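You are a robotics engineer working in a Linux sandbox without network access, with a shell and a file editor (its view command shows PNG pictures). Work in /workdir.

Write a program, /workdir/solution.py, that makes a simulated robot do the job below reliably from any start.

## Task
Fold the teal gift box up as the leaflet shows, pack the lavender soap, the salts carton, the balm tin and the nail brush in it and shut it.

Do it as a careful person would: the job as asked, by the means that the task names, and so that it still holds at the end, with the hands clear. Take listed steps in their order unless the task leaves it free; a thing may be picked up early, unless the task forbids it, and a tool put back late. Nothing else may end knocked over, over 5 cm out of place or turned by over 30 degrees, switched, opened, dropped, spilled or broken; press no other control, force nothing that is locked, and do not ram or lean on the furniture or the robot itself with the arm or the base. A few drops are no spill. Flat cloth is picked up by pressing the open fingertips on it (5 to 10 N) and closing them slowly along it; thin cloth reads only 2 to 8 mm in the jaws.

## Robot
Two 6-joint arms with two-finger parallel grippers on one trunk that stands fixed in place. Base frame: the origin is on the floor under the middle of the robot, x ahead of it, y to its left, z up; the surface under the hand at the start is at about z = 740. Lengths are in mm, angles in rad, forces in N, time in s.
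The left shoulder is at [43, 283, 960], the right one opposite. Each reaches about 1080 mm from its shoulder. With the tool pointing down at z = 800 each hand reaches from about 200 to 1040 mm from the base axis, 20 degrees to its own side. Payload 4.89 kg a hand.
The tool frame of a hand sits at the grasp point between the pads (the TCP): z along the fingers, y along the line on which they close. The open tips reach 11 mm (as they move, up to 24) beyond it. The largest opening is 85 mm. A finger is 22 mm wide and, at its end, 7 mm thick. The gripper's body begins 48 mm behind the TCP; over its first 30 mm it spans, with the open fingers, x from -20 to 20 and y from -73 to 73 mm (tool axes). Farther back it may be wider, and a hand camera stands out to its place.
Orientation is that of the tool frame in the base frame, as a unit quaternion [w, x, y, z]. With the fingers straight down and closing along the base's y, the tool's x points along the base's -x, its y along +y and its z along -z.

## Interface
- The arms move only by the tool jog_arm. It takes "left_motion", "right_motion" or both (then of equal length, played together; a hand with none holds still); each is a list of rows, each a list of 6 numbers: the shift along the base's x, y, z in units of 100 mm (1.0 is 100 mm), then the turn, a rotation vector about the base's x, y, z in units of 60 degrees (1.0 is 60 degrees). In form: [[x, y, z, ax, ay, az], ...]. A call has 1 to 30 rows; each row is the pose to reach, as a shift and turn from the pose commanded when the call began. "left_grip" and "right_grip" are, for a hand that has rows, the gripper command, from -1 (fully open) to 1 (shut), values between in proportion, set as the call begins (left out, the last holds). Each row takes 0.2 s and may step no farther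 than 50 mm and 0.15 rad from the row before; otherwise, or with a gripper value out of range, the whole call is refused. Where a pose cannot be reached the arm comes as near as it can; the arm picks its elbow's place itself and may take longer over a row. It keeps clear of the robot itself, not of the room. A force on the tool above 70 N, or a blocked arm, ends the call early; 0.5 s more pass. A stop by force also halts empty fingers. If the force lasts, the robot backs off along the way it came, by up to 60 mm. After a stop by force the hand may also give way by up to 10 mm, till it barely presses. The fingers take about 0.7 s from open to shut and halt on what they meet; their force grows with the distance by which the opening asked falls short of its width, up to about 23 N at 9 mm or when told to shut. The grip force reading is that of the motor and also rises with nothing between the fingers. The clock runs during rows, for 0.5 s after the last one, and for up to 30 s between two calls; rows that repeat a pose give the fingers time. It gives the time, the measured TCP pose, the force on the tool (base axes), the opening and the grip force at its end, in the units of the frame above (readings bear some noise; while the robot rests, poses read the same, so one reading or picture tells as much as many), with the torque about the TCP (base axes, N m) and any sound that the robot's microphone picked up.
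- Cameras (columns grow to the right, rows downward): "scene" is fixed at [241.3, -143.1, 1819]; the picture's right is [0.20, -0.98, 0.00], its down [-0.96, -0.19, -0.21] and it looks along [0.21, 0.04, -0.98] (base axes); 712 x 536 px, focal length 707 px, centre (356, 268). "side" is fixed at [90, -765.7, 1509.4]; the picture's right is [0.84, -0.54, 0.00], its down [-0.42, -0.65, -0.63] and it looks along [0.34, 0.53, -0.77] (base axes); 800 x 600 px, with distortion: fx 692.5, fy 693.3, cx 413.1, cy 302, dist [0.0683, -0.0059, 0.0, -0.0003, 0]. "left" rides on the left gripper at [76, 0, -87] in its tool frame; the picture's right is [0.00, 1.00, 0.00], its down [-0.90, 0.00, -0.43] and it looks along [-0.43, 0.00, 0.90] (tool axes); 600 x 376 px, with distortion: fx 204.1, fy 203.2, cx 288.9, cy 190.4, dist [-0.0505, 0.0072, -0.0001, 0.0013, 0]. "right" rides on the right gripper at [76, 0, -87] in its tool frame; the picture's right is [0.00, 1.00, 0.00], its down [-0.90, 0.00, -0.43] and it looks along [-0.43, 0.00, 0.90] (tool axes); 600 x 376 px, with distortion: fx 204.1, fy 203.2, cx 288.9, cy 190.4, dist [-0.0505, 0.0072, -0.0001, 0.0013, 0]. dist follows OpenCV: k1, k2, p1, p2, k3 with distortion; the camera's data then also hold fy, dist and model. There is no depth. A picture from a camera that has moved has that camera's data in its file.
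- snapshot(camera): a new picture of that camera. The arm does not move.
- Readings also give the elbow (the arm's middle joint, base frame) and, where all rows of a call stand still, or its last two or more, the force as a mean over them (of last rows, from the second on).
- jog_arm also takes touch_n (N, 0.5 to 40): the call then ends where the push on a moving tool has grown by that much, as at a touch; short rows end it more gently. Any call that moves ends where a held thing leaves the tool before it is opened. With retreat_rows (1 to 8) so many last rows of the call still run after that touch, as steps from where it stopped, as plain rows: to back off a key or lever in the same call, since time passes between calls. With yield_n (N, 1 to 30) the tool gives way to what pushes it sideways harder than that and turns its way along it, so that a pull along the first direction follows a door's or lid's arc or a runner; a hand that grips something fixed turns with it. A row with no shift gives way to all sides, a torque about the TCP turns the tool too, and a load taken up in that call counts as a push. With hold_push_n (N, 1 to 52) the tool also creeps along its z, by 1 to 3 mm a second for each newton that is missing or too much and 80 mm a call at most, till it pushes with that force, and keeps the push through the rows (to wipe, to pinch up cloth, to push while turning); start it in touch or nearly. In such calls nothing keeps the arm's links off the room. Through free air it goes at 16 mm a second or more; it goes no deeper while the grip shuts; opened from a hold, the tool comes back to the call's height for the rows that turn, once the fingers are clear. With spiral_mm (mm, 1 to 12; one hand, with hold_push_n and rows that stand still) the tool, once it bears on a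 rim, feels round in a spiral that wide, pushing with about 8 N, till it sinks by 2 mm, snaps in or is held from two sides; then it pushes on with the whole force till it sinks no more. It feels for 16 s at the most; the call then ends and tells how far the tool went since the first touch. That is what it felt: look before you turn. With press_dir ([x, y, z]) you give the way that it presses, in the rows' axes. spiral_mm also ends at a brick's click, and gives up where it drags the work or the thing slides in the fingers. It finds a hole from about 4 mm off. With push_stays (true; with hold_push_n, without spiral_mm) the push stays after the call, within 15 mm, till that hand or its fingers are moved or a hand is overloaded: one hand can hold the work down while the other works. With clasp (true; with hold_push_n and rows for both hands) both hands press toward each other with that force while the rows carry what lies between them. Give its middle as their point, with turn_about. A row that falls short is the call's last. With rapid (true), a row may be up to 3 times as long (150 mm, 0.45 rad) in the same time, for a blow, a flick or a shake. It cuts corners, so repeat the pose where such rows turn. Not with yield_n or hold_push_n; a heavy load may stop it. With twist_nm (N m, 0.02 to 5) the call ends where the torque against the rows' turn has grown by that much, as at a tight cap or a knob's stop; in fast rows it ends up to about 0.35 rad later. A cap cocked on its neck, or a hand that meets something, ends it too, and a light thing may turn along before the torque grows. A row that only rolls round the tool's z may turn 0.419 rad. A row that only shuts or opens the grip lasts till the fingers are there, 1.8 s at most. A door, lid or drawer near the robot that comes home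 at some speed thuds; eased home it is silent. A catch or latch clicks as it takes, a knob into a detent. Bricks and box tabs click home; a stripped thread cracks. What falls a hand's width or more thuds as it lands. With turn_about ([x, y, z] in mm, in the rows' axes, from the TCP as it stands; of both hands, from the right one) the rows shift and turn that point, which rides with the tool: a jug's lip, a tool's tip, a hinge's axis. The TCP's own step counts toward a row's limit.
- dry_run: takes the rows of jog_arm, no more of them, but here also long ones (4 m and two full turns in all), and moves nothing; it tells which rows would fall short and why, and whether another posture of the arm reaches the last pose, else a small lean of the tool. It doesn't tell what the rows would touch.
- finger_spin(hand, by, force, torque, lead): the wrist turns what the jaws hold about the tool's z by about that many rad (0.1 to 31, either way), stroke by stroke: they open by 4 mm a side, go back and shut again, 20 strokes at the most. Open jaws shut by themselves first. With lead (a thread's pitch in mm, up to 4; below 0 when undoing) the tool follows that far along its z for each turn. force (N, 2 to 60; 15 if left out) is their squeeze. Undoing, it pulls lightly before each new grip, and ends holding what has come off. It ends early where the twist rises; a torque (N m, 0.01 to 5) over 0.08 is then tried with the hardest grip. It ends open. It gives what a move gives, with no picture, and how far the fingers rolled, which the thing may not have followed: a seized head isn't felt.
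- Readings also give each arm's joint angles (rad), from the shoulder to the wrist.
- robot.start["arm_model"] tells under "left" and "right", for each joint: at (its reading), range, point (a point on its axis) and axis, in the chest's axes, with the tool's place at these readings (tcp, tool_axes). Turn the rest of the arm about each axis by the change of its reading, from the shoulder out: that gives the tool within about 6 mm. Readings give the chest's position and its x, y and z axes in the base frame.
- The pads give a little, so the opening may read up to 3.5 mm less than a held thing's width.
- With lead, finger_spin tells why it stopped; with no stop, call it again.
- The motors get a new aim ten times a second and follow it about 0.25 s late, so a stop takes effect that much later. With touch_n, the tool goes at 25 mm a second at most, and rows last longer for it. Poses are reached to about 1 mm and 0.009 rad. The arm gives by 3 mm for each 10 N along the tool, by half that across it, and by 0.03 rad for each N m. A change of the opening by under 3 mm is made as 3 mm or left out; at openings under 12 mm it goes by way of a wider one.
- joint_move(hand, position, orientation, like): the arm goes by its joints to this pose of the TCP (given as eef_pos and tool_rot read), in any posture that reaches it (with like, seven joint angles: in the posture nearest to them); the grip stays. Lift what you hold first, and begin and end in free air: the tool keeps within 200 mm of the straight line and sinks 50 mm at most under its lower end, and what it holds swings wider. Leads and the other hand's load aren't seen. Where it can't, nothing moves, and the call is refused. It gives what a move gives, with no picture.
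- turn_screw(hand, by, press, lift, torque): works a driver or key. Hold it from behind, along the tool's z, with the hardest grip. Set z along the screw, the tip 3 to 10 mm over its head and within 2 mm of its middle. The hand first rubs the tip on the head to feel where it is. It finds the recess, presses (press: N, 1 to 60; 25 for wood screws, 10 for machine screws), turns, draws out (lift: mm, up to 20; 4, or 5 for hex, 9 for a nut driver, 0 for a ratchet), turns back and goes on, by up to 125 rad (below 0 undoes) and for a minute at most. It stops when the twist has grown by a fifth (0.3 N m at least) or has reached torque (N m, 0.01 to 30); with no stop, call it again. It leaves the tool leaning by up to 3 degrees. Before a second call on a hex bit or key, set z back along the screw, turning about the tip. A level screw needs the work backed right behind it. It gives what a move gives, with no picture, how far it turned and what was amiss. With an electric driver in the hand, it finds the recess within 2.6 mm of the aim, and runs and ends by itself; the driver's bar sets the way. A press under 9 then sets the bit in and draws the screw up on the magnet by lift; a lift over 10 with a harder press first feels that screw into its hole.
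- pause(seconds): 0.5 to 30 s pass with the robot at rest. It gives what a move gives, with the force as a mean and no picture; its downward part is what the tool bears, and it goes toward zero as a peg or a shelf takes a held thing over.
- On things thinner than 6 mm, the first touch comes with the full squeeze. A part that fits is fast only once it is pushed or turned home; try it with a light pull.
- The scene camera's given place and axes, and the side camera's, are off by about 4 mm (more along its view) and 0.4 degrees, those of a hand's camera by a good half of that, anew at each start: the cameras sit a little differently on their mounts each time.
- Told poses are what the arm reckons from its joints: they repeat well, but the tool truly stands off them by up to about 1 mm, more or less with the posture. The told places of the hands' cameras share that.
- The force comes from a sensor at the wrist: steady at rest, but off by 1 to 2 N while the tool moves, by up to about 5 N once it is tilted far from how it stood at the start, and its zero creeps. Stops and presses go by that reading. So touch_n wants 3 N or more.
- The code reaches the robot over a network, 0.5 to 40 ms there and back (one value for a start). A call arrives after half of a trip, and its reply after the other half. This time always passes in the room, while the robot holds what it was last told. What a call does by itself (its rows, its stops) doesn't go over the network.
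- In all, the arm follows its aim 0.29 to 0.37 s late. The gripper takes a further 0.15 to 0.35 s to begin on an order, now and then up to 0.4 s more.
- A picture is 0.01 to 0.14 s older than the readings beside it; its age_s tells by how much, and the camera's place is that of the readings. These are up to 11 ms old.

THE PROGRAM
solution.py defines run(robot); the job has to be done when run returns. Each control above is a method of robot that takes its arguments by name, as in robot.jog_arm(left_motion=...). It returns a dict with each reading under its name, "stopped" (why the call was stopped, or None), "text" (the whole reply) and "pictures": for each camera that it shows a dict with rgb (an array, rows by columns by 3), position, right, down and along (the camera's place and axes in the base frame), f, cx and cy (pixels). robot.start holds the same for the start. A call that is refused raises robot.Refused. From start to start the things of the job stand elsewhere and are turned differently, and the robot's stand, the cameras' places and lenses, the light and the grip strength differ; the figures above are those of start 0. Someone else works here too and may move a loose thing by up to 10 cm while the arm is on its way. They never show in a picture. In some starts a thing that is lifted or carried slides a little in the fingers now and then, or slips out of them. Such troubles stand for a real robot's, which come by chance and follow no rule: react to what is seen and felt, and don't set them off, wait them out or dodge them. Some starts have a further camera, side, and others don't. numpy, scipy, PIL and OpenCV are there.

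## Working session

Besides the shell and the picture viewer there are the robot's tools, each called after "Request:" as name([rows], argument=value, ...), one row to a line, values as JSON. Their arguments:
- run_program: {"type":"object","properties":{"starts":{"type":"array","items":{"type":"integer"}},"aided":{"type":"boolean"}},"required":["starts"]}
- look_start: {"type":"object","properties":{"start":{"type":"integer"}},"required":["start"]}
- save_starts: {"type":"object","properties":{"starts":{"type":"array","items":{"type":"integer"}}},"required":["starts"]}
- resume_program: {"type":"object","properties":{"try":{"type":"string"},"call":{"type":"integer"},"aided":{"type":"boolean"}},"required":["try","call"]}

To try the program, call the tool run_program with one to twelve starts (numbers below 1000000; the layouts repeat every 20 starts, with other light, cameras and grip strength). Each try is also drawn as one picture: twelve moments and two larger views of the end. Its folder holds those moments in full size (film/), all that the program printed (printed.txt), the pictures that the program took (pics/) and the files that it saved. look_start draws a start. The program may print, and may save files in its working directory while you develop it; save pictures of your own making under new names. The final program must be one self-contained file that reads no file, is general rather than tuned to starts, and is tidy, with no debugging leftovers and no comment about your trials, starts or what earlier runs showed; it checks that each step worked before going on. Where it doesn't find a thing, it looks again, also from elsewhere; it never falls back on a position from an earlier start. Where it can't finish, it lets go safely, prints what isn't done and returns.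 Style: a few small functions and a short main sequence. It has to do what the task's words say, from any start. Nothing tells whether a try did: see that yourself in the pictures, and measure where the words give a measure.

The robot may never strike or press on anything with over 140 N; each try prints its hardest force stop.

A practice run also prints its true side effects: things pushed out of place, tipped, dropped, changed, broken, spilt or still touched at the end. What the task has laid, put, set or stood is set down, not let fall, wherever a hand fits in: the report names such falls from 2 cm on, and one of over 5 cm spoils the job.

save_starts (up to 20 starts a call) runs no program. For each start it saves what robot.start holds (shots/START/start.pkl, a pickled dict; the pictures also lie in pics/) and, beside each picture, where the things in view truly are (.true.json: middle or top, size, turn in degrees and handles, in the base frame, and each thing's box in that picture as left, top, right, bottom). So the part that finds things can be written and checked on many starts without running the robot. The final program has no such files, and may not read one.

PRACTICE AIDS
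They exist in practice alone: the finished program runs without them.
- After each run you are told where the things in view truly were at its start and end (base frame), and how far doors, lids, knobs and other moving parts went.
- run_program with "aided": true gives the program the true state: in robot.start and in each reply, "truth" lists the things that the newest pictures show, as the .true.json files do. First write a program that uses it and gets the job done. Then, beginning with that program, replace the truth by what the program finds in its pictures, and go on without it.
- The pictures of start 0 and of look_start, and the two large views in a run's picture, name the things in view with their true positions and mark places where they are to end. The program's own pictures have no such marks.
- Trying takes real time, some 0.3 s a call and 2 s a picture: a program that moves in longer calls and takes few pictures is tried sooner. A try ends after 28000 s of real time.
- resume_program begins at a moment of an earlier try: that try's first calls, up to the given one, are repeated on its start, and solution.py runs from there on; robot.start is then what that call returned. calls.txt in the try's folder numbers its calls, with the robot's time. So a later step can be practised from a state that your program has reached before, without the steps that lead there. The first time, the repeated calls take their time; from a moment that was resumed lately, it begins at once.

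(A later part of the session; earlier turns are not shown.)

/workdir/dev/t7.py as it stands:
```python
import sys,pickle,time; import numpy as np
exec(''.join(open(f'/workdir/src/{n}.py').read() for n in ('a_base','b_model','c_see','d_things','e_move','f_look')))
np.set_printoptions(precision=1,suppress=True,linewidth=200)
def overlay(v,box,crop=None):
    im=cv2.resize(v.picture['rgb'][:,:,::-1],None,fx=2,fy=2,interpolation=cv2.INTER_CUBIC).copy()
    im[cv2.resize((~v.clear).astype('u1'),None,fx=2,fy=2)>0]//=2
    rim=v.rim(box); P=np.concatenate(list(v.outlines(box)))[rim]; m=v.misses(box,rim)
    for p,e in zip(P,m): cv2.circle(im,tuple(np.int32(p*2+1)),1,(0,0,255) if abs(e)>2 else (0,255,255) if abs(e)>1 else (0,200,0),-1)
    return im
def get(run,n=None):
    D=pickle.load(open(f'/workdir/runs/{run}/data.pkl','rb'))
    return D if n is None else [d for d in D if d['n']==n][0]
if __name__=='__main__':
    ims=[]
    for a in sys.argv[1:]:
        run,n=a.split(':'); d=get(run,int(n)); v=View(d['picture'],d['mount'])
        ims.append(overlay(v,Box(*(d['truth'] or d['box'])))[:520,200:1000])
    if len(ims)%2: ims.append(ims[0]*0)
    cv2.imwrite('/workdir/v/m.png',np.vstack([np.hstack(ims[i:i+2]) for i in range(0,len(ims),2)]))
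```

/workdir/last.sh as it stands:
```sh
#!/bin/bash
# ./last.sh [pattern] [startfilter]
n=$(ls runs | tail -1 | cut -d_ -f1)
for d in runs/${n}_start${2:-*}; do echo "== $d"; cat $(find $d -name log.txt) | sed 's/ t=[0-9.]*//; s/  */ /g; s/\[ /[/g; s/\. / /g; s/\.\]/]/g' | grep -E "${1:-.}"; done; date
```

```bash
cd /workdir; for s in 3 55 40; do ./last.sh . $s | sed -n '/STEP lid #/,$p' | cut -c1-170 | head -48; echo; done
```

```text
STEP lid #331
 [press:493] #332 l:-39,83,134 F3,1,2 r:24,-260,240 F0,-1,1 w62
 [press:494] #333 l:-38,84,64 F3,2,1
 [press:496] #334 l:-39,84,55 F3,2,6
 [press:501] #335 l:-39,84,51 F2,2,2 box(0,-4,1)
 [press:501] #336 l:-39,84,46 F2,2,3 box(0,-4,2)
 [press:501] #337 l:-39,84,46 F2,3,11 box(0,-4,2)
 [let_go:398] #338 l:-39,84,110 F2,2,1 box(0,-4,2)
 [let_go:398] #339 r:25,-260,240 F0,-1,1 w62 box(0,-4,2)
LOOK #342 share 0.48 far 45
LOOK #342 share 0.24 far 200
LOOK #344 share 0.51 far 45
LOOK #344 share 0.30 far 200
LOOK #346 share 0.83 far 45 at 164,-123,-1 err 0.7,5.6,-1.2 top=95/82 bw=12/38 lid=41/-0
SAY The lid is not done yet: the finger found nothing to press on.
 [press:493] #347 l:-39,83,134 F3,2,1 r:25,-259,241 F0,0,1 w62 box(-1,-6,1)
 [press:494] #348 l:-38,83,64 F2,1,1 box(-1,-6,1)
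 [press:496] #349 l:-38,83,54 F3,2,2 box(-1,-6,1)
 [press:501] #350 l:-38,83,49 F2,2,2 box(-1,-6,1)
 [press:501] #351 l:-38,83,45 F3,2,5 box(-1,-6,1)
 [press:501] #352 l:-38,83,45 F2,3,13 box(-1,-6,1)
 [let_go:398] #353 l:-38,84,111 F3,2,1 box(-1,-6,1)
 [let_go:398] #354 r:25,-260,241 F0,-1,1 w62 box(-1,-6,1)
LOOK #357 share 0.48 far 45
LOOK #357 share 0.21 far 200
LOOK #359 share 0.48 far 45
LOOK #359 share 0.26 far 200
LOOK #361 share 0.84 far 45 at 164,-125,-1 err 0.5,4.4,-0.9 top=95/82 bw=13/38 lid=39/-0
SAY The lid is not done yet: the finger found nothing to press on.
 [press:493] #362 l:-38,83,134 F3,2,1 r:25,-260,241 F0,-1,1 w62 box(-0,-4,1)
 [press:494] #363 l:-39,84,64 F2,2,2 box(-0,-4,1)
 [press:496] #364 l:-38,83,54 F2,1,2 box(-0,-4,1)
 [press:501] #365 l:-38,84,49 F2,2,2 box(-0,-4,1)
 [press:501] #366 l:-38,84,46 F3,2,6 box(-0,-4,1)
 [press:501] #367 l:-38,84,46 F2,3,13 box(-0,-4,1)
 [let_go:398] #368 l:-38,83,111 F3,2,1 box(-0,-4,1)
 [let_go:398] #369 r:25,-260,241 F0,-1,1 w62 box(-0,-4,1)
LOOK #372 share 0.47 far 45
LOOK #372 share 0.24 far 200
LOOK #374 share 0.48 far 45
LOOK #374 share 0.31 far 200
LOOK #376 share 0.86 far 45 at 164,-125,-1 err 0.4,3.9,-0.9 top=95/82 bw=13/38 lid=37/-0
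SAY The lid is not done yet: the finger found nothing to press on.
 [press:493] #377 l:-39,83,134 F2,2,1 r:25,-259,241 F0,0,1 w62 box(-0,-4,1)
 [press:494] #378 l:-39,83,64 F3,2,2 box(-0,-4,1)
 [press:496] #379 l:-39,83,54 F2,2,2 box(-0,-4,1)
 [press:501] #380 l:-39,83,50 F3,2,2 box(-0,-5,1)
 [press:501] #381 l:-39,83,46 F2,3,5 box(-0,-5,1)

STEP lid #339
 [press:493] #340 l:-38,83,134 F-1,2,0 r:25,-260,240 F1,2,0 w62
 [press:494] #341 l:-38,83,64 F-2,3,0
 [press:496] #342 l:-38,83,56 F-2,3,8
 [press:501] #343 l:-38,84,56 F-2,5,12
 [press:501] #344 l:-38,83,55 F-2,5,15
 [shut:782] #345 l:F-2,5,16 r:22,-219,122 F0,2,0 w62
 [shut:783] #346 l:F-1,4,15 r:22,-54,196 F1,1,0 w63 lid=5
 [shut:784] #347 l:F-2,4,15 r:23,59,123 F1,0,1 w63 lid=59
 [tuck:773] #348 l:F-2,4,16 r:22,25,103 F1,1,1 w63 lid=67 flap=99
 [tuck:775] #349 l:F-2,4,15 r:22,32,78 F1,1,1 w63 lid=76 flap=103
 [tuck:776] #350 l:F-2,4,15 r:22,34,68 F2,0,1 w63 lid=81
 [shut:787] #351 l:F-2,4,15 r:22,66,91 F1,1,0 w63 lid=77 flap=97
 [shut:788] #352 l:F-2,4,15 r:22,69,60 F1,2,1 w63 lid=92 flap=88
 [shut:790] #354 l:F-2,4,15 r:23,69,74 F1,2,0 w63
 [shut:791] #355 l:F-1,5,15 r:22,68,150 F1,2,0 w63
LOOK #358 share 0.86 far 45 at 168,-167,-0 err 2.0,-35.7,-0.1 bw=97/50 lid=7/54 Ffe=96/90 Nwg=102/93
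SAY The lid is not done yet: the picture does not show it in place.
 [press:493] #359 l:-38,83,134 F-1,3,1 r:25,-259,241 F1,2,0 w62 box(-2,36,0) lid=54 flap=86
 [press:494] #360 l:-38,83,63 F-1,3,0 box(-2,36,0)
 [press:496] #361 l:-38,83,53 F-2,3,1 box(-2,36,0)
 [press:501] #362 l:-38,83,49 F-1,3,1 box(-2,36,0)
 [press:501] #363 l:-38,83,44 F-2,3,0 box(-2,36,0) bw=50
 [press:501] #364 l:-39,84,40 F-1,3,0 box(-2,36,0)
 [let_go:398] #365 l:-39,83,110 F-1,3,-1 box(-2,36,0)
 [let_go:398] #366 r:25,-259,241 F1,2,0 w62 box(-2,36,0)
LOOK #369 share 0.77 far 45 at 168,-165,-0 err 1.9,-34.3,-0.1 bw=95/50 lid=6/54 Nwg=102/93
SAY The lid is not done yet: the finger found nothing to press on.
 [press:493] #370 l:-38,83,134 F0,2,0 r:25,-260,240 F1,2,0 w62 box(-2,34,0)
 [press:494] #371 l:-38,83,64 F-1,3,1 box(-2,34,0)
 [press:496] #372 l:-38,83,54 F-1,3,0 box(-2,34,0)
 [press:501] #373 l:-38,83,49 F-2,3,0 box(-2,34,0)
 [press:501] #374 l:-38,83,44 F-1,3,1 box(-2,34,0)
 [press:501] #375 l:-38,83,40 F-2,3,1 box(-2,34,0)
 [let_go:398] #376 l:-38,83,110 F-1,3,0 box(-2,34,0)
 [let_go:398] #377 r:24,-260,240 F1,2,0 w62 box(-2,34,0)
LOOK #380 share 0.67 far 45 at 168,-159,1 err 2.5,-28.3,0.7 bw=88/50 lid=17/54 Nwg=102/93
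SAY The lid is not done yet: the finger found nothing to press on.
 [press:493] #381 l:-38,83,134 F-1,3,0 r:25,-260,241 F1,2,0 w62 box(-2,28,-1)
 [press:494] #382 l:-38,83,64 F-1,3,1 box(-2,28,-1)
 [press:496] #383 l:-38,83,54 F-2,3,0 box(-2,28,-1)
 [press:501] #384 l:-38,83,49 F-1,3,0 box(-2,28,-1)
 [press:501] #385 l:-38,83,44 F-1,3,0 box(-2,28,-1)
 [press:501] #386 l:-38,82,41 F-1,2,3 box(-3,29,-2)
 [let_go:398] #387 l:-38,82,110 F-1,3,0 box(-3,29,-2)
 [let_go:398] #388 r:25,-260,241 F1,2,1 w62 box(-3,29,-2)
LOOK #391 share 0.82 far 45 at 167,-161,0 err 2.5,-31.4,1.2 bw=92/50 lid=12/54 Nwg=102/93
SAY The lid is not done yet: the finger found nothing to press on.

STEP lid #300
 [press:493] #301 l:-38,83,134 F-1,1,1 r:25,-260,240 F0,-1,0 w62
 [press:494] #302 l:-37,83,64 F-1,1,1
 [press:496] #303 l:-38,83,55 F-2,1,6
 [press:501] #304 l:-37,83,55 F-2,2,12
 [press:501] #305 l:-38,83,55 F-1,0,15
 [shut:782] #306 l:F-1,4,12 r:22,-221,119 F0,-1,0 w62
 [shut:783] #307 l:F-1,3,11 r:22,-54,196 F0,-1,0 w62 lid=6
 [shut:784] #308 l:F-1,4,11 r:22,59,124 F0,-1,1 w62 lid=59
 [tuck:773] #309 l:F-1,4,11 r:22,24,104 F1,1,2 w62 lid=67 flap=98
 [tuck:775] #310 l:F-1,3,11 r:22,32,78 F1,0,1 w62 lid=77 flap=102
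 [tuck:776] #311 l:F-1,3,11 r:22,33,68 F1,2,1 w62 lid=81
 [shut:787] #312 l:F-1,2,1 r:22,65,91 F1,-1,0 w62 box(-0,-4,2) lid=78 flap=97
 [shut:788] #313 l:F0,1,2 r:22,68,60 F1,0,2 w62 box(-0,-4,2) lid=92 flap=88
 [shut:790] #315 l:F-1,1,2 r:22,68,74 F0,0,0 w62 box(-0,-5,2)
 [shut:791] #316 l:F-1,2,2 r:22,68,150 F0,-1,0 w62 box(-0,-5,2)
LOOK #319 share 0.95 far 45 at 165,-128,-0 err 1.3,2.2,-0.1 bw=86/88 lid=91/92
SAY The box is folded, packed and shut.
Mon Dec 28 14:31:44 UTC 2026
```

```bash
cd /workdir && for s in 49 47 8; do echo == $s; ./last.sh . $s | sed -n '/STEP lavender/,/STEP lid #/p' | cut -c1-200 | sed 's/np.float64//g; s/array//g'; done
```

```text
== 49
STEP lavender soap #251
INBOX lavender soap None err None ('true', ([-144., 324]), 10.0, 0)
FIND lavender soap [-145.3 324.6 81 ] err [-1.3 0.7 0 ] ('true', ([-144., 324]), 10.0, 0)
 [pack:736] #256 l:-147,325,46 F-1,0,0 w64
 [pack:737] #257 l:-146,324,7 F-1,-1,-1 w64
 [pack:739] #258 l:-146,324,9 F-2,0,0 w44
 [pack:742] #259 l:29,16,80 F-1,0,-1 w44
 [pack:744] #260 l:29,16,50 F-1,0,0 w44
 !#261 ["stopped in row 1 (left hand): the force on the tool changed by as much as was asked; the commanded pose now lies on the row's line"]
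 [pack:745] #261 l:28,16,11 F-1,0,-1 w44
 [pack:747] #262 l:29,17,110 F-1,-2,-1 w50
LOOK #265 share 0.94 far 45 at 166,-127,-2 err -0.2,1.1,-0.5
INBOX lavender soap [29.2 17 88.5] err [0.5 1.4 0.5] ('true', ([28.8, 15.7]), 13.0, 0)
STEP salts carton #265
INBOX salts carton None err None ('true', ([-62.5, 506.4]), 10.0, 0)
FIND salts carton [-61.9 507.6 132 ] err [0.6 1.2 -0 ] ('true', ([-62.5, 506.4]), 10.0, 0)
 [pack:736] #274 l:-62,508,45 F-1,0,-1 w60
 [pack:737] #275 l:-62,508,7 F-1,0,-1 w60
 [pack:739] #276 l:-62,508,7 F-1,0,-1 w40
 [pack:742] #277 l:-31,22,79 F-1,0,-2 w40
 [pack:744] #278 l:-30,22,48 F-1,0,-2 w40
 [pack:745] #279 l:-30,22,11 F-2,0,-1 w40
 [pack:747] #280 l:-31,22,110 F-1,0,-1 w46
LOOK #283 share 0.94 far 45 at 166,-127,-2 err 0.0,0.9,-0.6
INBOX salts carton [-30.1 24.1 178.7] err [-0.4 1.8 0.7] ('true', ([-29.7, 22.3]), 13.0, 0)
STEP balm tin #283
INBOX balm tin None err None ('true', ([124.8, 440.8]), 9.0, 0)
FIND balm tin [125.2 441.8 45 ] err [0.4 1 -62 ] ('true', ([124.8, 440.8]), 9.0, 0)
 [pack:736] #294 l:125,442,45 F-1,0,-2 w62
 [pack:737] #295 l:126,442,8 F0,0,-1 w62
 [pack:739] #296 l:126,442,8 F-1,0,0 w41
 [pack:742] #297 l:30,-45,78 F-1,0,-2 w41
 [pack:744] #298 l:30,-45,49 F0,-1,-2 w41
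 [pack:745] #299 l:30,-45,11 F-1,-1,-2 w41
 [pack:747] #300 l:31,-45,110 F-1,-1,-2 w47
LOOK #303 share 0.94 far 45 at 166,-127,-2 err 0.2,0.7,-0.6
INBOX balm tin [31.2 -43.7 90 ] err [1.2 0.2 75 ] ('true', ([30 , -43.9]), 13.0, 0)
STEP nail brush #303
INBOX nail brush [-28.6 22.9 176.8] err [-7.8 -388.5 -83.2] ('true', ([-31.6, 411.5]), 10.0, 0)
 [pack:736] #304 l:-28,23,45 F0,-1,-1 w40
 !#305 ["stopped in row 1 (left hand): the force on the tool changed by as much as was asked; the commanded pose now lies on the row's line"]
 [pack:737] #305 l:-28,22,21 F-1,0,-1 w40
 [let_go:398] #306 l:-28,23,110 F-1,-1,-2 w40
 [let_go:398] #307 r:9,-320,225 F0,0,0
LOOK #310 share 0.95 far 45 at 166,-127,-2 err 0.1,0.6,-0.6
INBOX nail brush [-28.6 24.9 176.2] err [-7.8 -386.7 -83.8] ('true', ([-31.5, 411.7]), 10.0, 0)
STEP lid #310
== 47
STEP lavender soap #242
INBOX lavender soap None err None ('true', ([104.7, 295.1]), 10.0, 0)
FIND lavender soap [104.1 296.1 114 ] err [-0.6 1 -0 ] ('true', ([104.7, 295.1]), 10.0, 0)
 [pack:736] #249 l:104,296,45 F0,0,0 w64 box(-0,-3,1) lid=-1
 [pack:737] #250 l:104,296,7 F0,0,0 w64 box(-0,-3,1)
 [pack:739] #251 l:104,296,7 F0,0,0 w38 box(-0,-3,1)
 [let_go:398] #252 l:104,296,110 F0,0,-1 w38 box(-0,-3,1)
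 [let_go:398] #253 r:11,-320,224 F-1,0,0 box(-0,-3,1)
LOOK #256 share 0.99 far 45 at 167,-126,-2 err 0.8,2.3,-0.6 top=90/82 Ffe=96/90
INBOX lavender soap None err None ('true', ([67.5, 381.7]), 10.0, 0)
SAY The lavender soap is not done yet: the fingers shut to 38 mm.
INBOX lavender soap None err None ('true', ([67.5, 381.7]), 10.0, 0)
FIND lavender soap [66.7 382.8 114.4] err [-0.8 1.1 -0.6] ('true', ([67.5, 381.7]), 10.0, 0)
 [pack:736] #261 l:67,383,46 F0,0,0 w64 box(-1,-2,1)
 [pack:737] #262 l:67,383,7 F0,0,0 w64 box(-1,-2,1)
 [pack:739] #263 l:67,383,9 F0,0,1 w44 box(-1,-2,1)
 !#264 ['stopped in row 5 (left hand): the held thing left the tool; the commanded pose is now the measured one']
 [pack:742] #264 l:64,358,79 F0,1,0 w38 box(-1,-2,1)
 !#265 ["stopped in row 2 (left hand): the force on the tool changed by as much as was asked; the commanded pose now lies on the row's line"]
 [let_go:394] #265 l:64,358,20 F0,0,0 w38 box(-1,-2,1)
 [let_go:398] #266 l:64,358,110 F0,0,-1 w38 box(-1,-2,1)
 [let_go:398] #267 r:8,-318,225 F-1,0,0 box(-1,-2,1)
LOOK #270 share 0.96 far 45 at 166,-126,-2 err 0.4,2.4,-0.6 top=90/82 Ffe=96/90
INBOX lavender soap None err None ('true', ([67 , 381.6]), 10.0, 0)
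SAY The lavender soap is not done yet: stopped in row 5 (left hand): the held thing left the tool; the commanded pose is now the measured one.
INBOX lavender soap None err None ('true', ([67 , 381.6]), 10.0, 0)
FIND lavender soap [65.8 383.2 114.4] err [-1.2 1.6 0.4] ('true', ([67 , 381.6]), 10.0, 0)
 [pack:736] #275 l:65,383,45 F0,0,0 w64 box(-0,-2,1)
 [pack:737] #276 l:66,383,7 F0,0,0 w64 box(-0,-2,1)
 [pack:739] #277 l:65,383,8 F0,0,0 w44 box(-0,-2,1)
 !#278 ['stopped in row 10 (left hand): the held thing left the tool; the commanded pose is now the measured one']
 [pack:742] #278 l:50,223,78 F0,0,0 w38 box(-0,-2,1)
 !#279 ["stopped in row 2 (left hand): the force on the tool changed by as much as was asked; the commanded pose now lies on the row's line"]
 [let_go:394] #279 l:50,223,20 F0,0,0 w38 box(-0,-2,1)
 [let_go:398] #280 l:50,223,110 F0,0,0 w38 box(-0,-2,1)
 [let_go:398] #281 r:10,-320,225 F-1,0,1 box(-0,-2,1)
LOOK #284 share 0.98 far 45 at 166,-126,-2 err 0.4,2.1,-0.6 top=90/82 Ffe=96/90
INBOX lavender soap None err None ('true', ([55.2, 270.5]), 10.0, 0)
SAY The lavender soap is not done yet: stopped in row 10 (left hand): the held thing left the tool; the commanded pose is now the measured one.
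INBOX lavender soap None err None ('true', ([55.2, 270.5]), 10.0, 0)
FIND lavender soap [53.9 272 106.1] err [-1.3 1.5 0.1] ('true', ([55.2, 270.5]), 10.0, 0)
 [pack:736] #289 l:54,272,45 F0,0,0 w64 box(-0,-2,1)
 [pack:737] #290 l:54,272,7 F0,0,0 w64 box(-0,-2,1)
 [pack:739] #291 l:53,272,8 F0,0,-1 w44 box(-0,-2,1)
 [pack:742] #292 l:28,16,79 F0,1,-1 w44 box(-0,-2,1)
 [pack:744] #293 l:28,16,49 F0,0,0 w44 box(-0,-2,1)
 [pack:745] #294 l:28,16,11 F0,0,0 w44 box(-0,-2,1)
 [pack:747] #295 l:28,16,110 F0,0,-1 w50 box(-0,-2,1)
LOOK #298 share 0.97 far 45 at 167,-125,-2 err 1.0,2.6,-0.6 top=90/82 Ffe=96/90
INBOX lavender soap [29.6 15.8 90 ] err [2 2.6 1 ] ('true', ([27.6, 13.2]), 13.0, 0)
STEP salts carton #298
INBOX salts carton None err None ('true', ([-37 , 421.6]), 10.0, 0)
FIND salts carton [-37.1 423.3 46 ] err [-0.1 1.7 0 ] ('true', ([-37 , 421.6]), 10.0, 0)
 [pack:736] #303 l:-38,423,45 F0,0,0 w60 box(-1,-3,1)
 [pack:737] #304 l:-37,423,7 F0,0,0 w60 box(-1,-3,1)
 [pack:739] #305 l:-37,423,8 F0,0,0 w40 box(-1,-3,1)
 [pack:742] #306 l:-31,22,78 F0,1,0 w40 box(-1,-3,1)
 [pack:744] #307 l:-31,22,49 F0,0,0 w40 box(-1,-3,1)
 [pack:745] #308 l:-31,22,11 F0,1,2 w40 box(-1,-3,1)
 [pack:747] #309 l:-31,22,110 F0,0,0 w46 box(-1,-3,1)
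LOOK #312 share 0.95 far 45 at 167,-125,-1 err 0.5,2.7,-0.5 top=90/82 Ffe=96/90
INBOX salts carton [-31.5 24.2 178.7] err [0.7 2.7 -0.3] ('true', ([-32.1, 21.5]), 13.0, 0)
STEP balm tin #312
INBOX balm tin None err None ('true', ([-97.7, 272.9]), 9.0, 0)
FIND balm tin [-98.2 273.9 0 ] err [-0.5 1 -70 ] ('true', ([-97.7, 272.9]), 9.0, 0)
 [pack:736] #317 l:-98,274,45 F0,0,0 w61 box(-0,-3,0)
 [pack:737] #318 l:-98,274,7 F0,0,0 w61 box(-0,-3,0)
 [pack:739] #319 l:-99,274,8 F0,0,0 w41 box(-0,-3,0)
 [pack:742] #320 l:29,-45,80 F0,1,0 w41 box(-0,-3,0)
 [pack:744] #321 l:30,-45,49 F0,0,0 w41 box(-0,-3,0)
 [pack:745] #322 l:30,-45,11 F0,0,1 w41 box(-0,-3,0)
 [pack:747] #323 l:30,-45,110 F0,0,0 w47 box(-0,-3,0)
LOOK #326 share 0.96 far 45 at 166,-125,-1 err 0.4,2.8,-0.5 top=90/82 Ffe=96/90
INBOX balm tin [31.7 -44.2 90 ] err [1.9 0.8 -69 ] ('true', ([29.8, -45.1]), 13.0, 0)
STEP nail brush #326
INBOX nail brush None err None ('true', ([-116.8, 474.3]), 10.0, 0)
FIND nail brush [-115.9 476.3 102 ] err [1 2 1] ('true', ([-116.8, 474.3]), 10.0, 0)
 [pack:736] #335 l:-116,476,45 F0,1,0 w50 box(-0,-3,0)
 [pack:737] #336 l:-116,476,7 F-1,1,0 w50 box(-0,-3,0)
 [pack:739] #337 l:-115,476,8 F0,1,0 w30 box(-0,-3,0)
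 [pack:742] #338 l:-29,-35,78 F0,0,0 w30 box(-0,-3,0)
 [pack:744] #339 l:-29,-35,48 F1,0,0 w30 box(-0,-3,0)
 !#340 ["stopped in row 1 (left hand): the force on the tool changed by as much as was asked; the commanded pose now lies on the row's line"]
 [pack:745] #340 l:-29,-35,22 F0,0,0 w30 box(-0,-3,0)
 [pack:747] #341 l:-28,-35,110 F0,0,-1 w36 box(-0,-3,0)
LOOK #344 share 0.97 far 45 at 167,-125,-2 err 0.7,2.8,-0.5 top=90/82 Ffe=96/90
INBOX nail brush [-27.1 -33.7 0 ] err [0.7 0.8 2 ] ('true', ([-27.8, -34.6]), 19.0, 9)
STEP lid #344
== 8
STEP lavender soap #252
INBOX lavender soap None err None ('true', ([13 , 295.6]), 10.0, 0)
FIND lavender soap [11.9 296.2 68.2] err [-1.1 0.6 0.2] ('true', ([13 , 295.6]), 10.0, 0)
 [pack:736] #257 l:13,296,45 F0,0,0 w64
 [pack:737] #258 l:12,296,7 F0,0,1 w64
 [pack:739] #259 l:12,296,8 F1,0,0 w44
 !#260 ['stopped in row 12 (left hand): the held thing left the tool; the commanded pose is now the measured one']
 [pack:742] #260 l:19,179,78 F0,0,0 w38
 !#261 ["stopped in row 2 (left hand): the force on the tool changed by as much as was asked; the commanded pose now lies on the row's line"]
 [let_go:394] #261 l:19,179,20 F1,0,1 w38
 [let_go:398] #262 l:19,179,110 F0,0,0 w38
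 [let_go:398] #263 r:10,-318,225 F0,0,0
LOOK #266 share 0.99 far 45 at 164,-126,-2 err -0.8,2.6,-0.7 top=95/82
INBOX lavender soap None err None ('true', ([17.7, 210 ]), 10.0, 0)
SAY The lavender soap is not done yet: stopped in row 12 (left hand): the held thing left the tool; the commanded pose is now the measured one.
INBOX lavender soap None err None ('true', ([17.7, 210 ]), 10.0, 0)
FIND lavender soap [16.6 211 20 ] err [-1 1 -0] ('true', ([17.7, 210 ]), 10.0, 0)
 [pack:736] #271 l:18,211,45 F1,0,0 w64 box(1,-3,1)
 [pack:737] #272 l:17,212,8 F0,0,0 w64 box(1,-3,1)
 [pack:739] #273 l:17,211,7 F1,0,0 w44 box(1,-3,1)
 [pack:742] #274 l:29,17,79 F0,0,0 w44 box(1,-3,1)
 [pack:744] #275 l:29,16,49 F0,0,0 w44 box(1,-3,1)
 !#276 ["stopped in row 1 (left hand): the force on the tool changed by as much as was asked; the commanded pose now lies on the row's line"]
 [pack:745] #276 l:29,16,14 F0,0,1 w44 box(1,-3,1)
 [pack:747] #277 l:29,16,110 F0,0,-1 w50 box(1,-3,1)
LOOK #280 share 0.98 far 45 at 164,-127,-2 err -0.8,1.9,-0.7 top=95/82
INBOX lavender soap [29.2 18.1 88.5] err [-0.1 1.2 0.5] ('true', ([29.4, 17 ]), 13.0, 0)
STEP salts carton #280
INBOX salts carton None err None ('true', ([90.6, 386.9]), 10.0, 0)
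FIND salts carton [90.3 387.5 8.9] err [-0.2 0.6 -0.1] ('true', ([90.6, 386.9]), 10.0, 0)
 [pack:736] #285 l:91,388,45 F0,0,0 w60
 [pack:737] #286 l:91,387,7 F0,0,0 w60
 [pack:739] #287 l:91,388,7 F0,0,-1 w39
 [pack:742] #288 l:-31,22,79 F1,0,-1 w39
 [pack:744] #289 l:-31,22,49 F1,0,0 w39
 [pack:745] #290 l:-31,22,10 F0,0,0 w39
 [pack:747] #291 l:-31,22,110 F0,-1,-1 w46
LOOK #294 share 0.97 far 45 at 164,-127,-2 err -0.5,1.9,-0.8 top=95/82
INBOX salts carton [-32.3 23.3 178.6] err [-0.1 2.2 0.6] ('true', ([-32.2, 21.2]), 13.0, 0)
STEP balm tin #294
INBOX balm tin None err None ('true', ([-73.4, 289 ]), 9.0, 0)
FIND balm tin [-73.8 290 90 ] err [-0.4 1 21 ] ('true', ([-73.4, 289 ]), 9.0, 0)
 [pack:736] #299 l:-74,290,45 F1,0,0 w61
 [pack:737] #300 l:-74,290,7 F0,0,0 w61
 [pack:739] #301 l:-74,290,7 F0,0,0 w41
 [pack:742] #302 l:30,-45,79 F1,0,0 w41
 [pack:744] #303 l:30,-45,49 F1,0,0 w41
 [pack:745] #304 l:30,-45,10 F0,0,0 w41
 [pack:747] #305 l:30,-45,110 F1,0,-1 w47
LOOK #308 share 0.97 far 45 at 164,-127,-2 err -1.0,1.7,-0.7 top=95/82
INBOX balm tin [30.3 -44.1 135 ] err [0 1.7 -23 ] ('true', ([30.3, -45.8]), 13.0, 0)
STEP nail brush #308
INBOX nail brush None err None ('true', ([-68.7, 438.5]), 10.0, 0)
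FIND nail brush [-70.7 439.5 66 ] err [-1.9 1 0 ] ('true', ([-68.7, 438.5]), 10.0, 0)
 [pack:736] #317 l:-70,439,45 F0,0,0 w50
 [pack:737] #318 l:-70,440,7 F1,0,0 w50
 [pack:739] #319 l:-71,440,7 F0,0,0 w30
 [pack:742] #320 l:-29,-35,78 F0,0,0 w30
 [pack:744] #321 l:-29,-35,48 F0,0,0 w30
 !#322 ["stopped in row 1 (left hand): the force on the tool changed by as much as was asked; the commanded pose now lies on the row's line"]
 [pack:745] #322 l:-29,-36,14 F0,-1,0 w30
 [pack:747] #323 l:-29,-34,109 F0,-1,-1 w36
LOOK #326 share 0.97 far 45 at 164,-127,-2 err -0.9,1.7,-0.7 top=95/82
INBOX nail brush [-29.5 -34.4 0 ] err [-0.4 1.2 2 ] ('true', ([-29 , -35.6]), 13.0, 0)
STEP lid #326
```

```bash
cd /workdir && ls runs/021_start55/pics | tail -30 | tr '\n' ' '; ls runs/021_start55/film; grep -n "finger\|spheres" dev/mock.py | head -20; for s in 40 41 42 49 57 12 55 3 8 47; do echo == $s; ./last.sh . $s | sed -n '/STEP lid flap/,/STEP far wing/p' | grep -E 'fold_flap:60[79]|LOOK' | cut -c1-150; done
```

```text
343_left.json 343_left.png 345_left.json 345_left.png 347_left.json 347_left.png 359_left.json 359_left.png 361_left.json 361_left.png 363_left.json 363_left.png 373_left.json 373_left.png 376_left.json 376_left.png 378_left.json 378_left.png 388_left.json 388_left.png 408_left.json 408_left.png 420_left.json 420_left.png 431_left.json 431_left.png 443_left.json 443_left.png 454_left.json 454_left.png 00_0s.png
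01_36s.png
02_60s.png
03_102s.png
04_148s.png
05_189s.png
06_268s.png
07_339s.png
08_469s.png
09_646s.png
10_726s.png
11_826s.png
38:            cap('link',T(0,g*o,-60),T(0,g*(w/2+12),e-42),14); cap('finger',T(0,g*(w/2+4),e-40),T(0,g*(w/2+3),e-8),9)
58:        arm=np.array([n in('upper',) for n in N]); fin=np.array([n in('finger','link') for n in N])
== 40
LOOK #186 share 0.94 far 45 at 163,-129,-0 err 0.6,1.2,-0.3
 [fold_flap:607] #201 l:F0,8,39 r:10,-269,20 F1,-1,3 flap=144
 [fold_flap:609] #203 l:F-1,8,39 r:10,-321,80 F0,0,0 flap=84
LOOK #206 share 0.93 far 45 at 161,-128,-0 err 0.0,1.3,-0.3 flap=83/84
== 41
LOOK #200 share 0.93 far 45 at 170,-129,-1 err 1.5,-1.3,-0.6
LOOK #207 share 0.93 far 45 at 164,-134,-0 err 1.5,-1.2,-0.5
 [fold_flap:607] #220 l:F-1,8,36 r:10,-269,20 F1,-2,4 flap=141
 [fold_flap:609] #222 l:F-1,7,36 r:10,-322,80 F1,0,1 flap=82
LOOK #225 share 0.94 far 45 at 163,-133,-0 err 1.4,-1.5,-0.5 flap=78/82
== 42
LOOK #190 share 0.94 far 45 at 162,-130,-0 err 0.5,-1.0,-0.3 top=73/82
 [fold_flap:607] #206 l:F0,8,38 r:9,-269,20 F0,-1,2 flap=142
 [fold_flap:609] #208 l:F0,8,37 r:10,-322,80 F-2,0,-2 flap=82
LOOK #211 share 0.97 far 45 at 161,-129,-0 err 1.0,0.1,-0.4 top=73/82 flap=81/82
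== 49
LOOK #199 share 0.94 far 45 at 167,-130,-1 err 0.5,0.2,0.1
 [fold_flap:607] #214 l:F-1,7,38 r:10,-269,20 F-1,-2,4 flap=143
 [fold_flap:609] #216 l:F-1,7,38 r:10,-321,81 F0,-1,0 flap=83
LOOK #219 share 0.95 far 45 at 165,-129,-1 err 0.1,0.8,0.0 flap=81/83
== 57
LOOK #192 share 0.94 far 45 at 170,-130,-1 err -1.3,-0.5,0.4 top=90/82
LOOK #199 share 0.95 far 45 at 164,-134,-0 err -1.3,-0.4,-0.3 top=90/82
 [fold_flap:607] #213 l:F-2,7,36 r:10,-269,20 F0,-1,4 flap=143
 [fold_flap:609] #215 l:F-1,7,36 r:10,-321,80 F1,-1,1 flap=84
LOOK #218 share 0.97 far 45 at 163,-134,-0 err -0.6,0.1,-0.4 top=90/82 flap=81/84
== 12
LOOK #194 share 0.94 far 45 at 169,-130,-1 err -0.1,1.1,-0.5
 [fold_flap:607] #208 l:F-1,7,37 r:10,-269,20 F-2,0,2 flap=144
 [fold_flap:609] #210 l:F-1,7,37 r:10,-321,80 F-1,1,-1 flap=84
LOOK #213 share 0.96 far 45 at 168,-129,-0 err 0.3,1.4,-0.5 flap=81/84
== 55
LOOK #220 share 0.95 far 45 at 173,-129,-1 err 1.5,0.0,0.1 Ffe=96/90
LOOK #227 share 0.95 far 45 at 165,-134,-1 err 1.2,-0.6,-0.6 Ffe=96/90
 [fold_flap:607] #242 l:F-2,11,41 r:10,-269,18 F0,1,2 flap=146
 [fold_flap:609] #244 l:F-1,10,41 r:10,-321,78 F0,1,-2 flap=85
LOOK #247 share 0.95 far 45 at 164,-133,-1 err 0.8,0.0,0.3 flap=82/85 Ffe=96/90
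== 3
LOOK #214 share 0.89 far 45 at 163,-129,-0 err 1.0,-0.1,-0.3 top=95/82
 [fold_flap:607] #229 l:F-1,8,38 r:10,-270,21 F0,0,4 flap=142
 [fold_flap:609] #231 l:F0,8,38 r:10,-321,80 F0,0,1 flap=84
LOOK #234 share 0.91 far 45 at 162,-129,-0 err 0.9,0.1,-0.4 top=95/82 flap=83/84
== 8
LOOK #192 share 0.97 far 45 at 163,-129,-0 err -1.0,1.6,-0.3 top=95/82
 [fold_flap:607] #207 l:F-2,7,38 r:10,-269,20 F1,0,2 flap=145
 [fold_flap:609] #209 l:F-2,7,38 r:10,-321,79 F1,1,-1 flap=84
LOOK #212 share 0.95 far 45 at 162,-129,-0 err -0.8,1.5,-0.4 top=95/82 flap=83/84
== 47
LOOK #187 share 0.94 far 45 at 167,-130,-1 err 0.5,0.1,-0.7 top=90/82 Ffe=96/90
 [fold_flap:607] #201 l:F-2,8,37 r:10,-269,20 F-1,-1,4 flap=144
 [fold_flap:609] #203 l:F-1,8,36 r:10,-321,80 F0,0,0 flap=84
LOOK #206 share 0.96 far 45 at 166,-129,-1 err 0.8,1.3,-0.7 top=90/82 flap=83/84 Ffe=96/90
```

```bash
cd /workdir && python3 dev/t7.py 021_start55:358 021_start3:342 021_start49:303 021_start40:319
```

```text
(no output)
```

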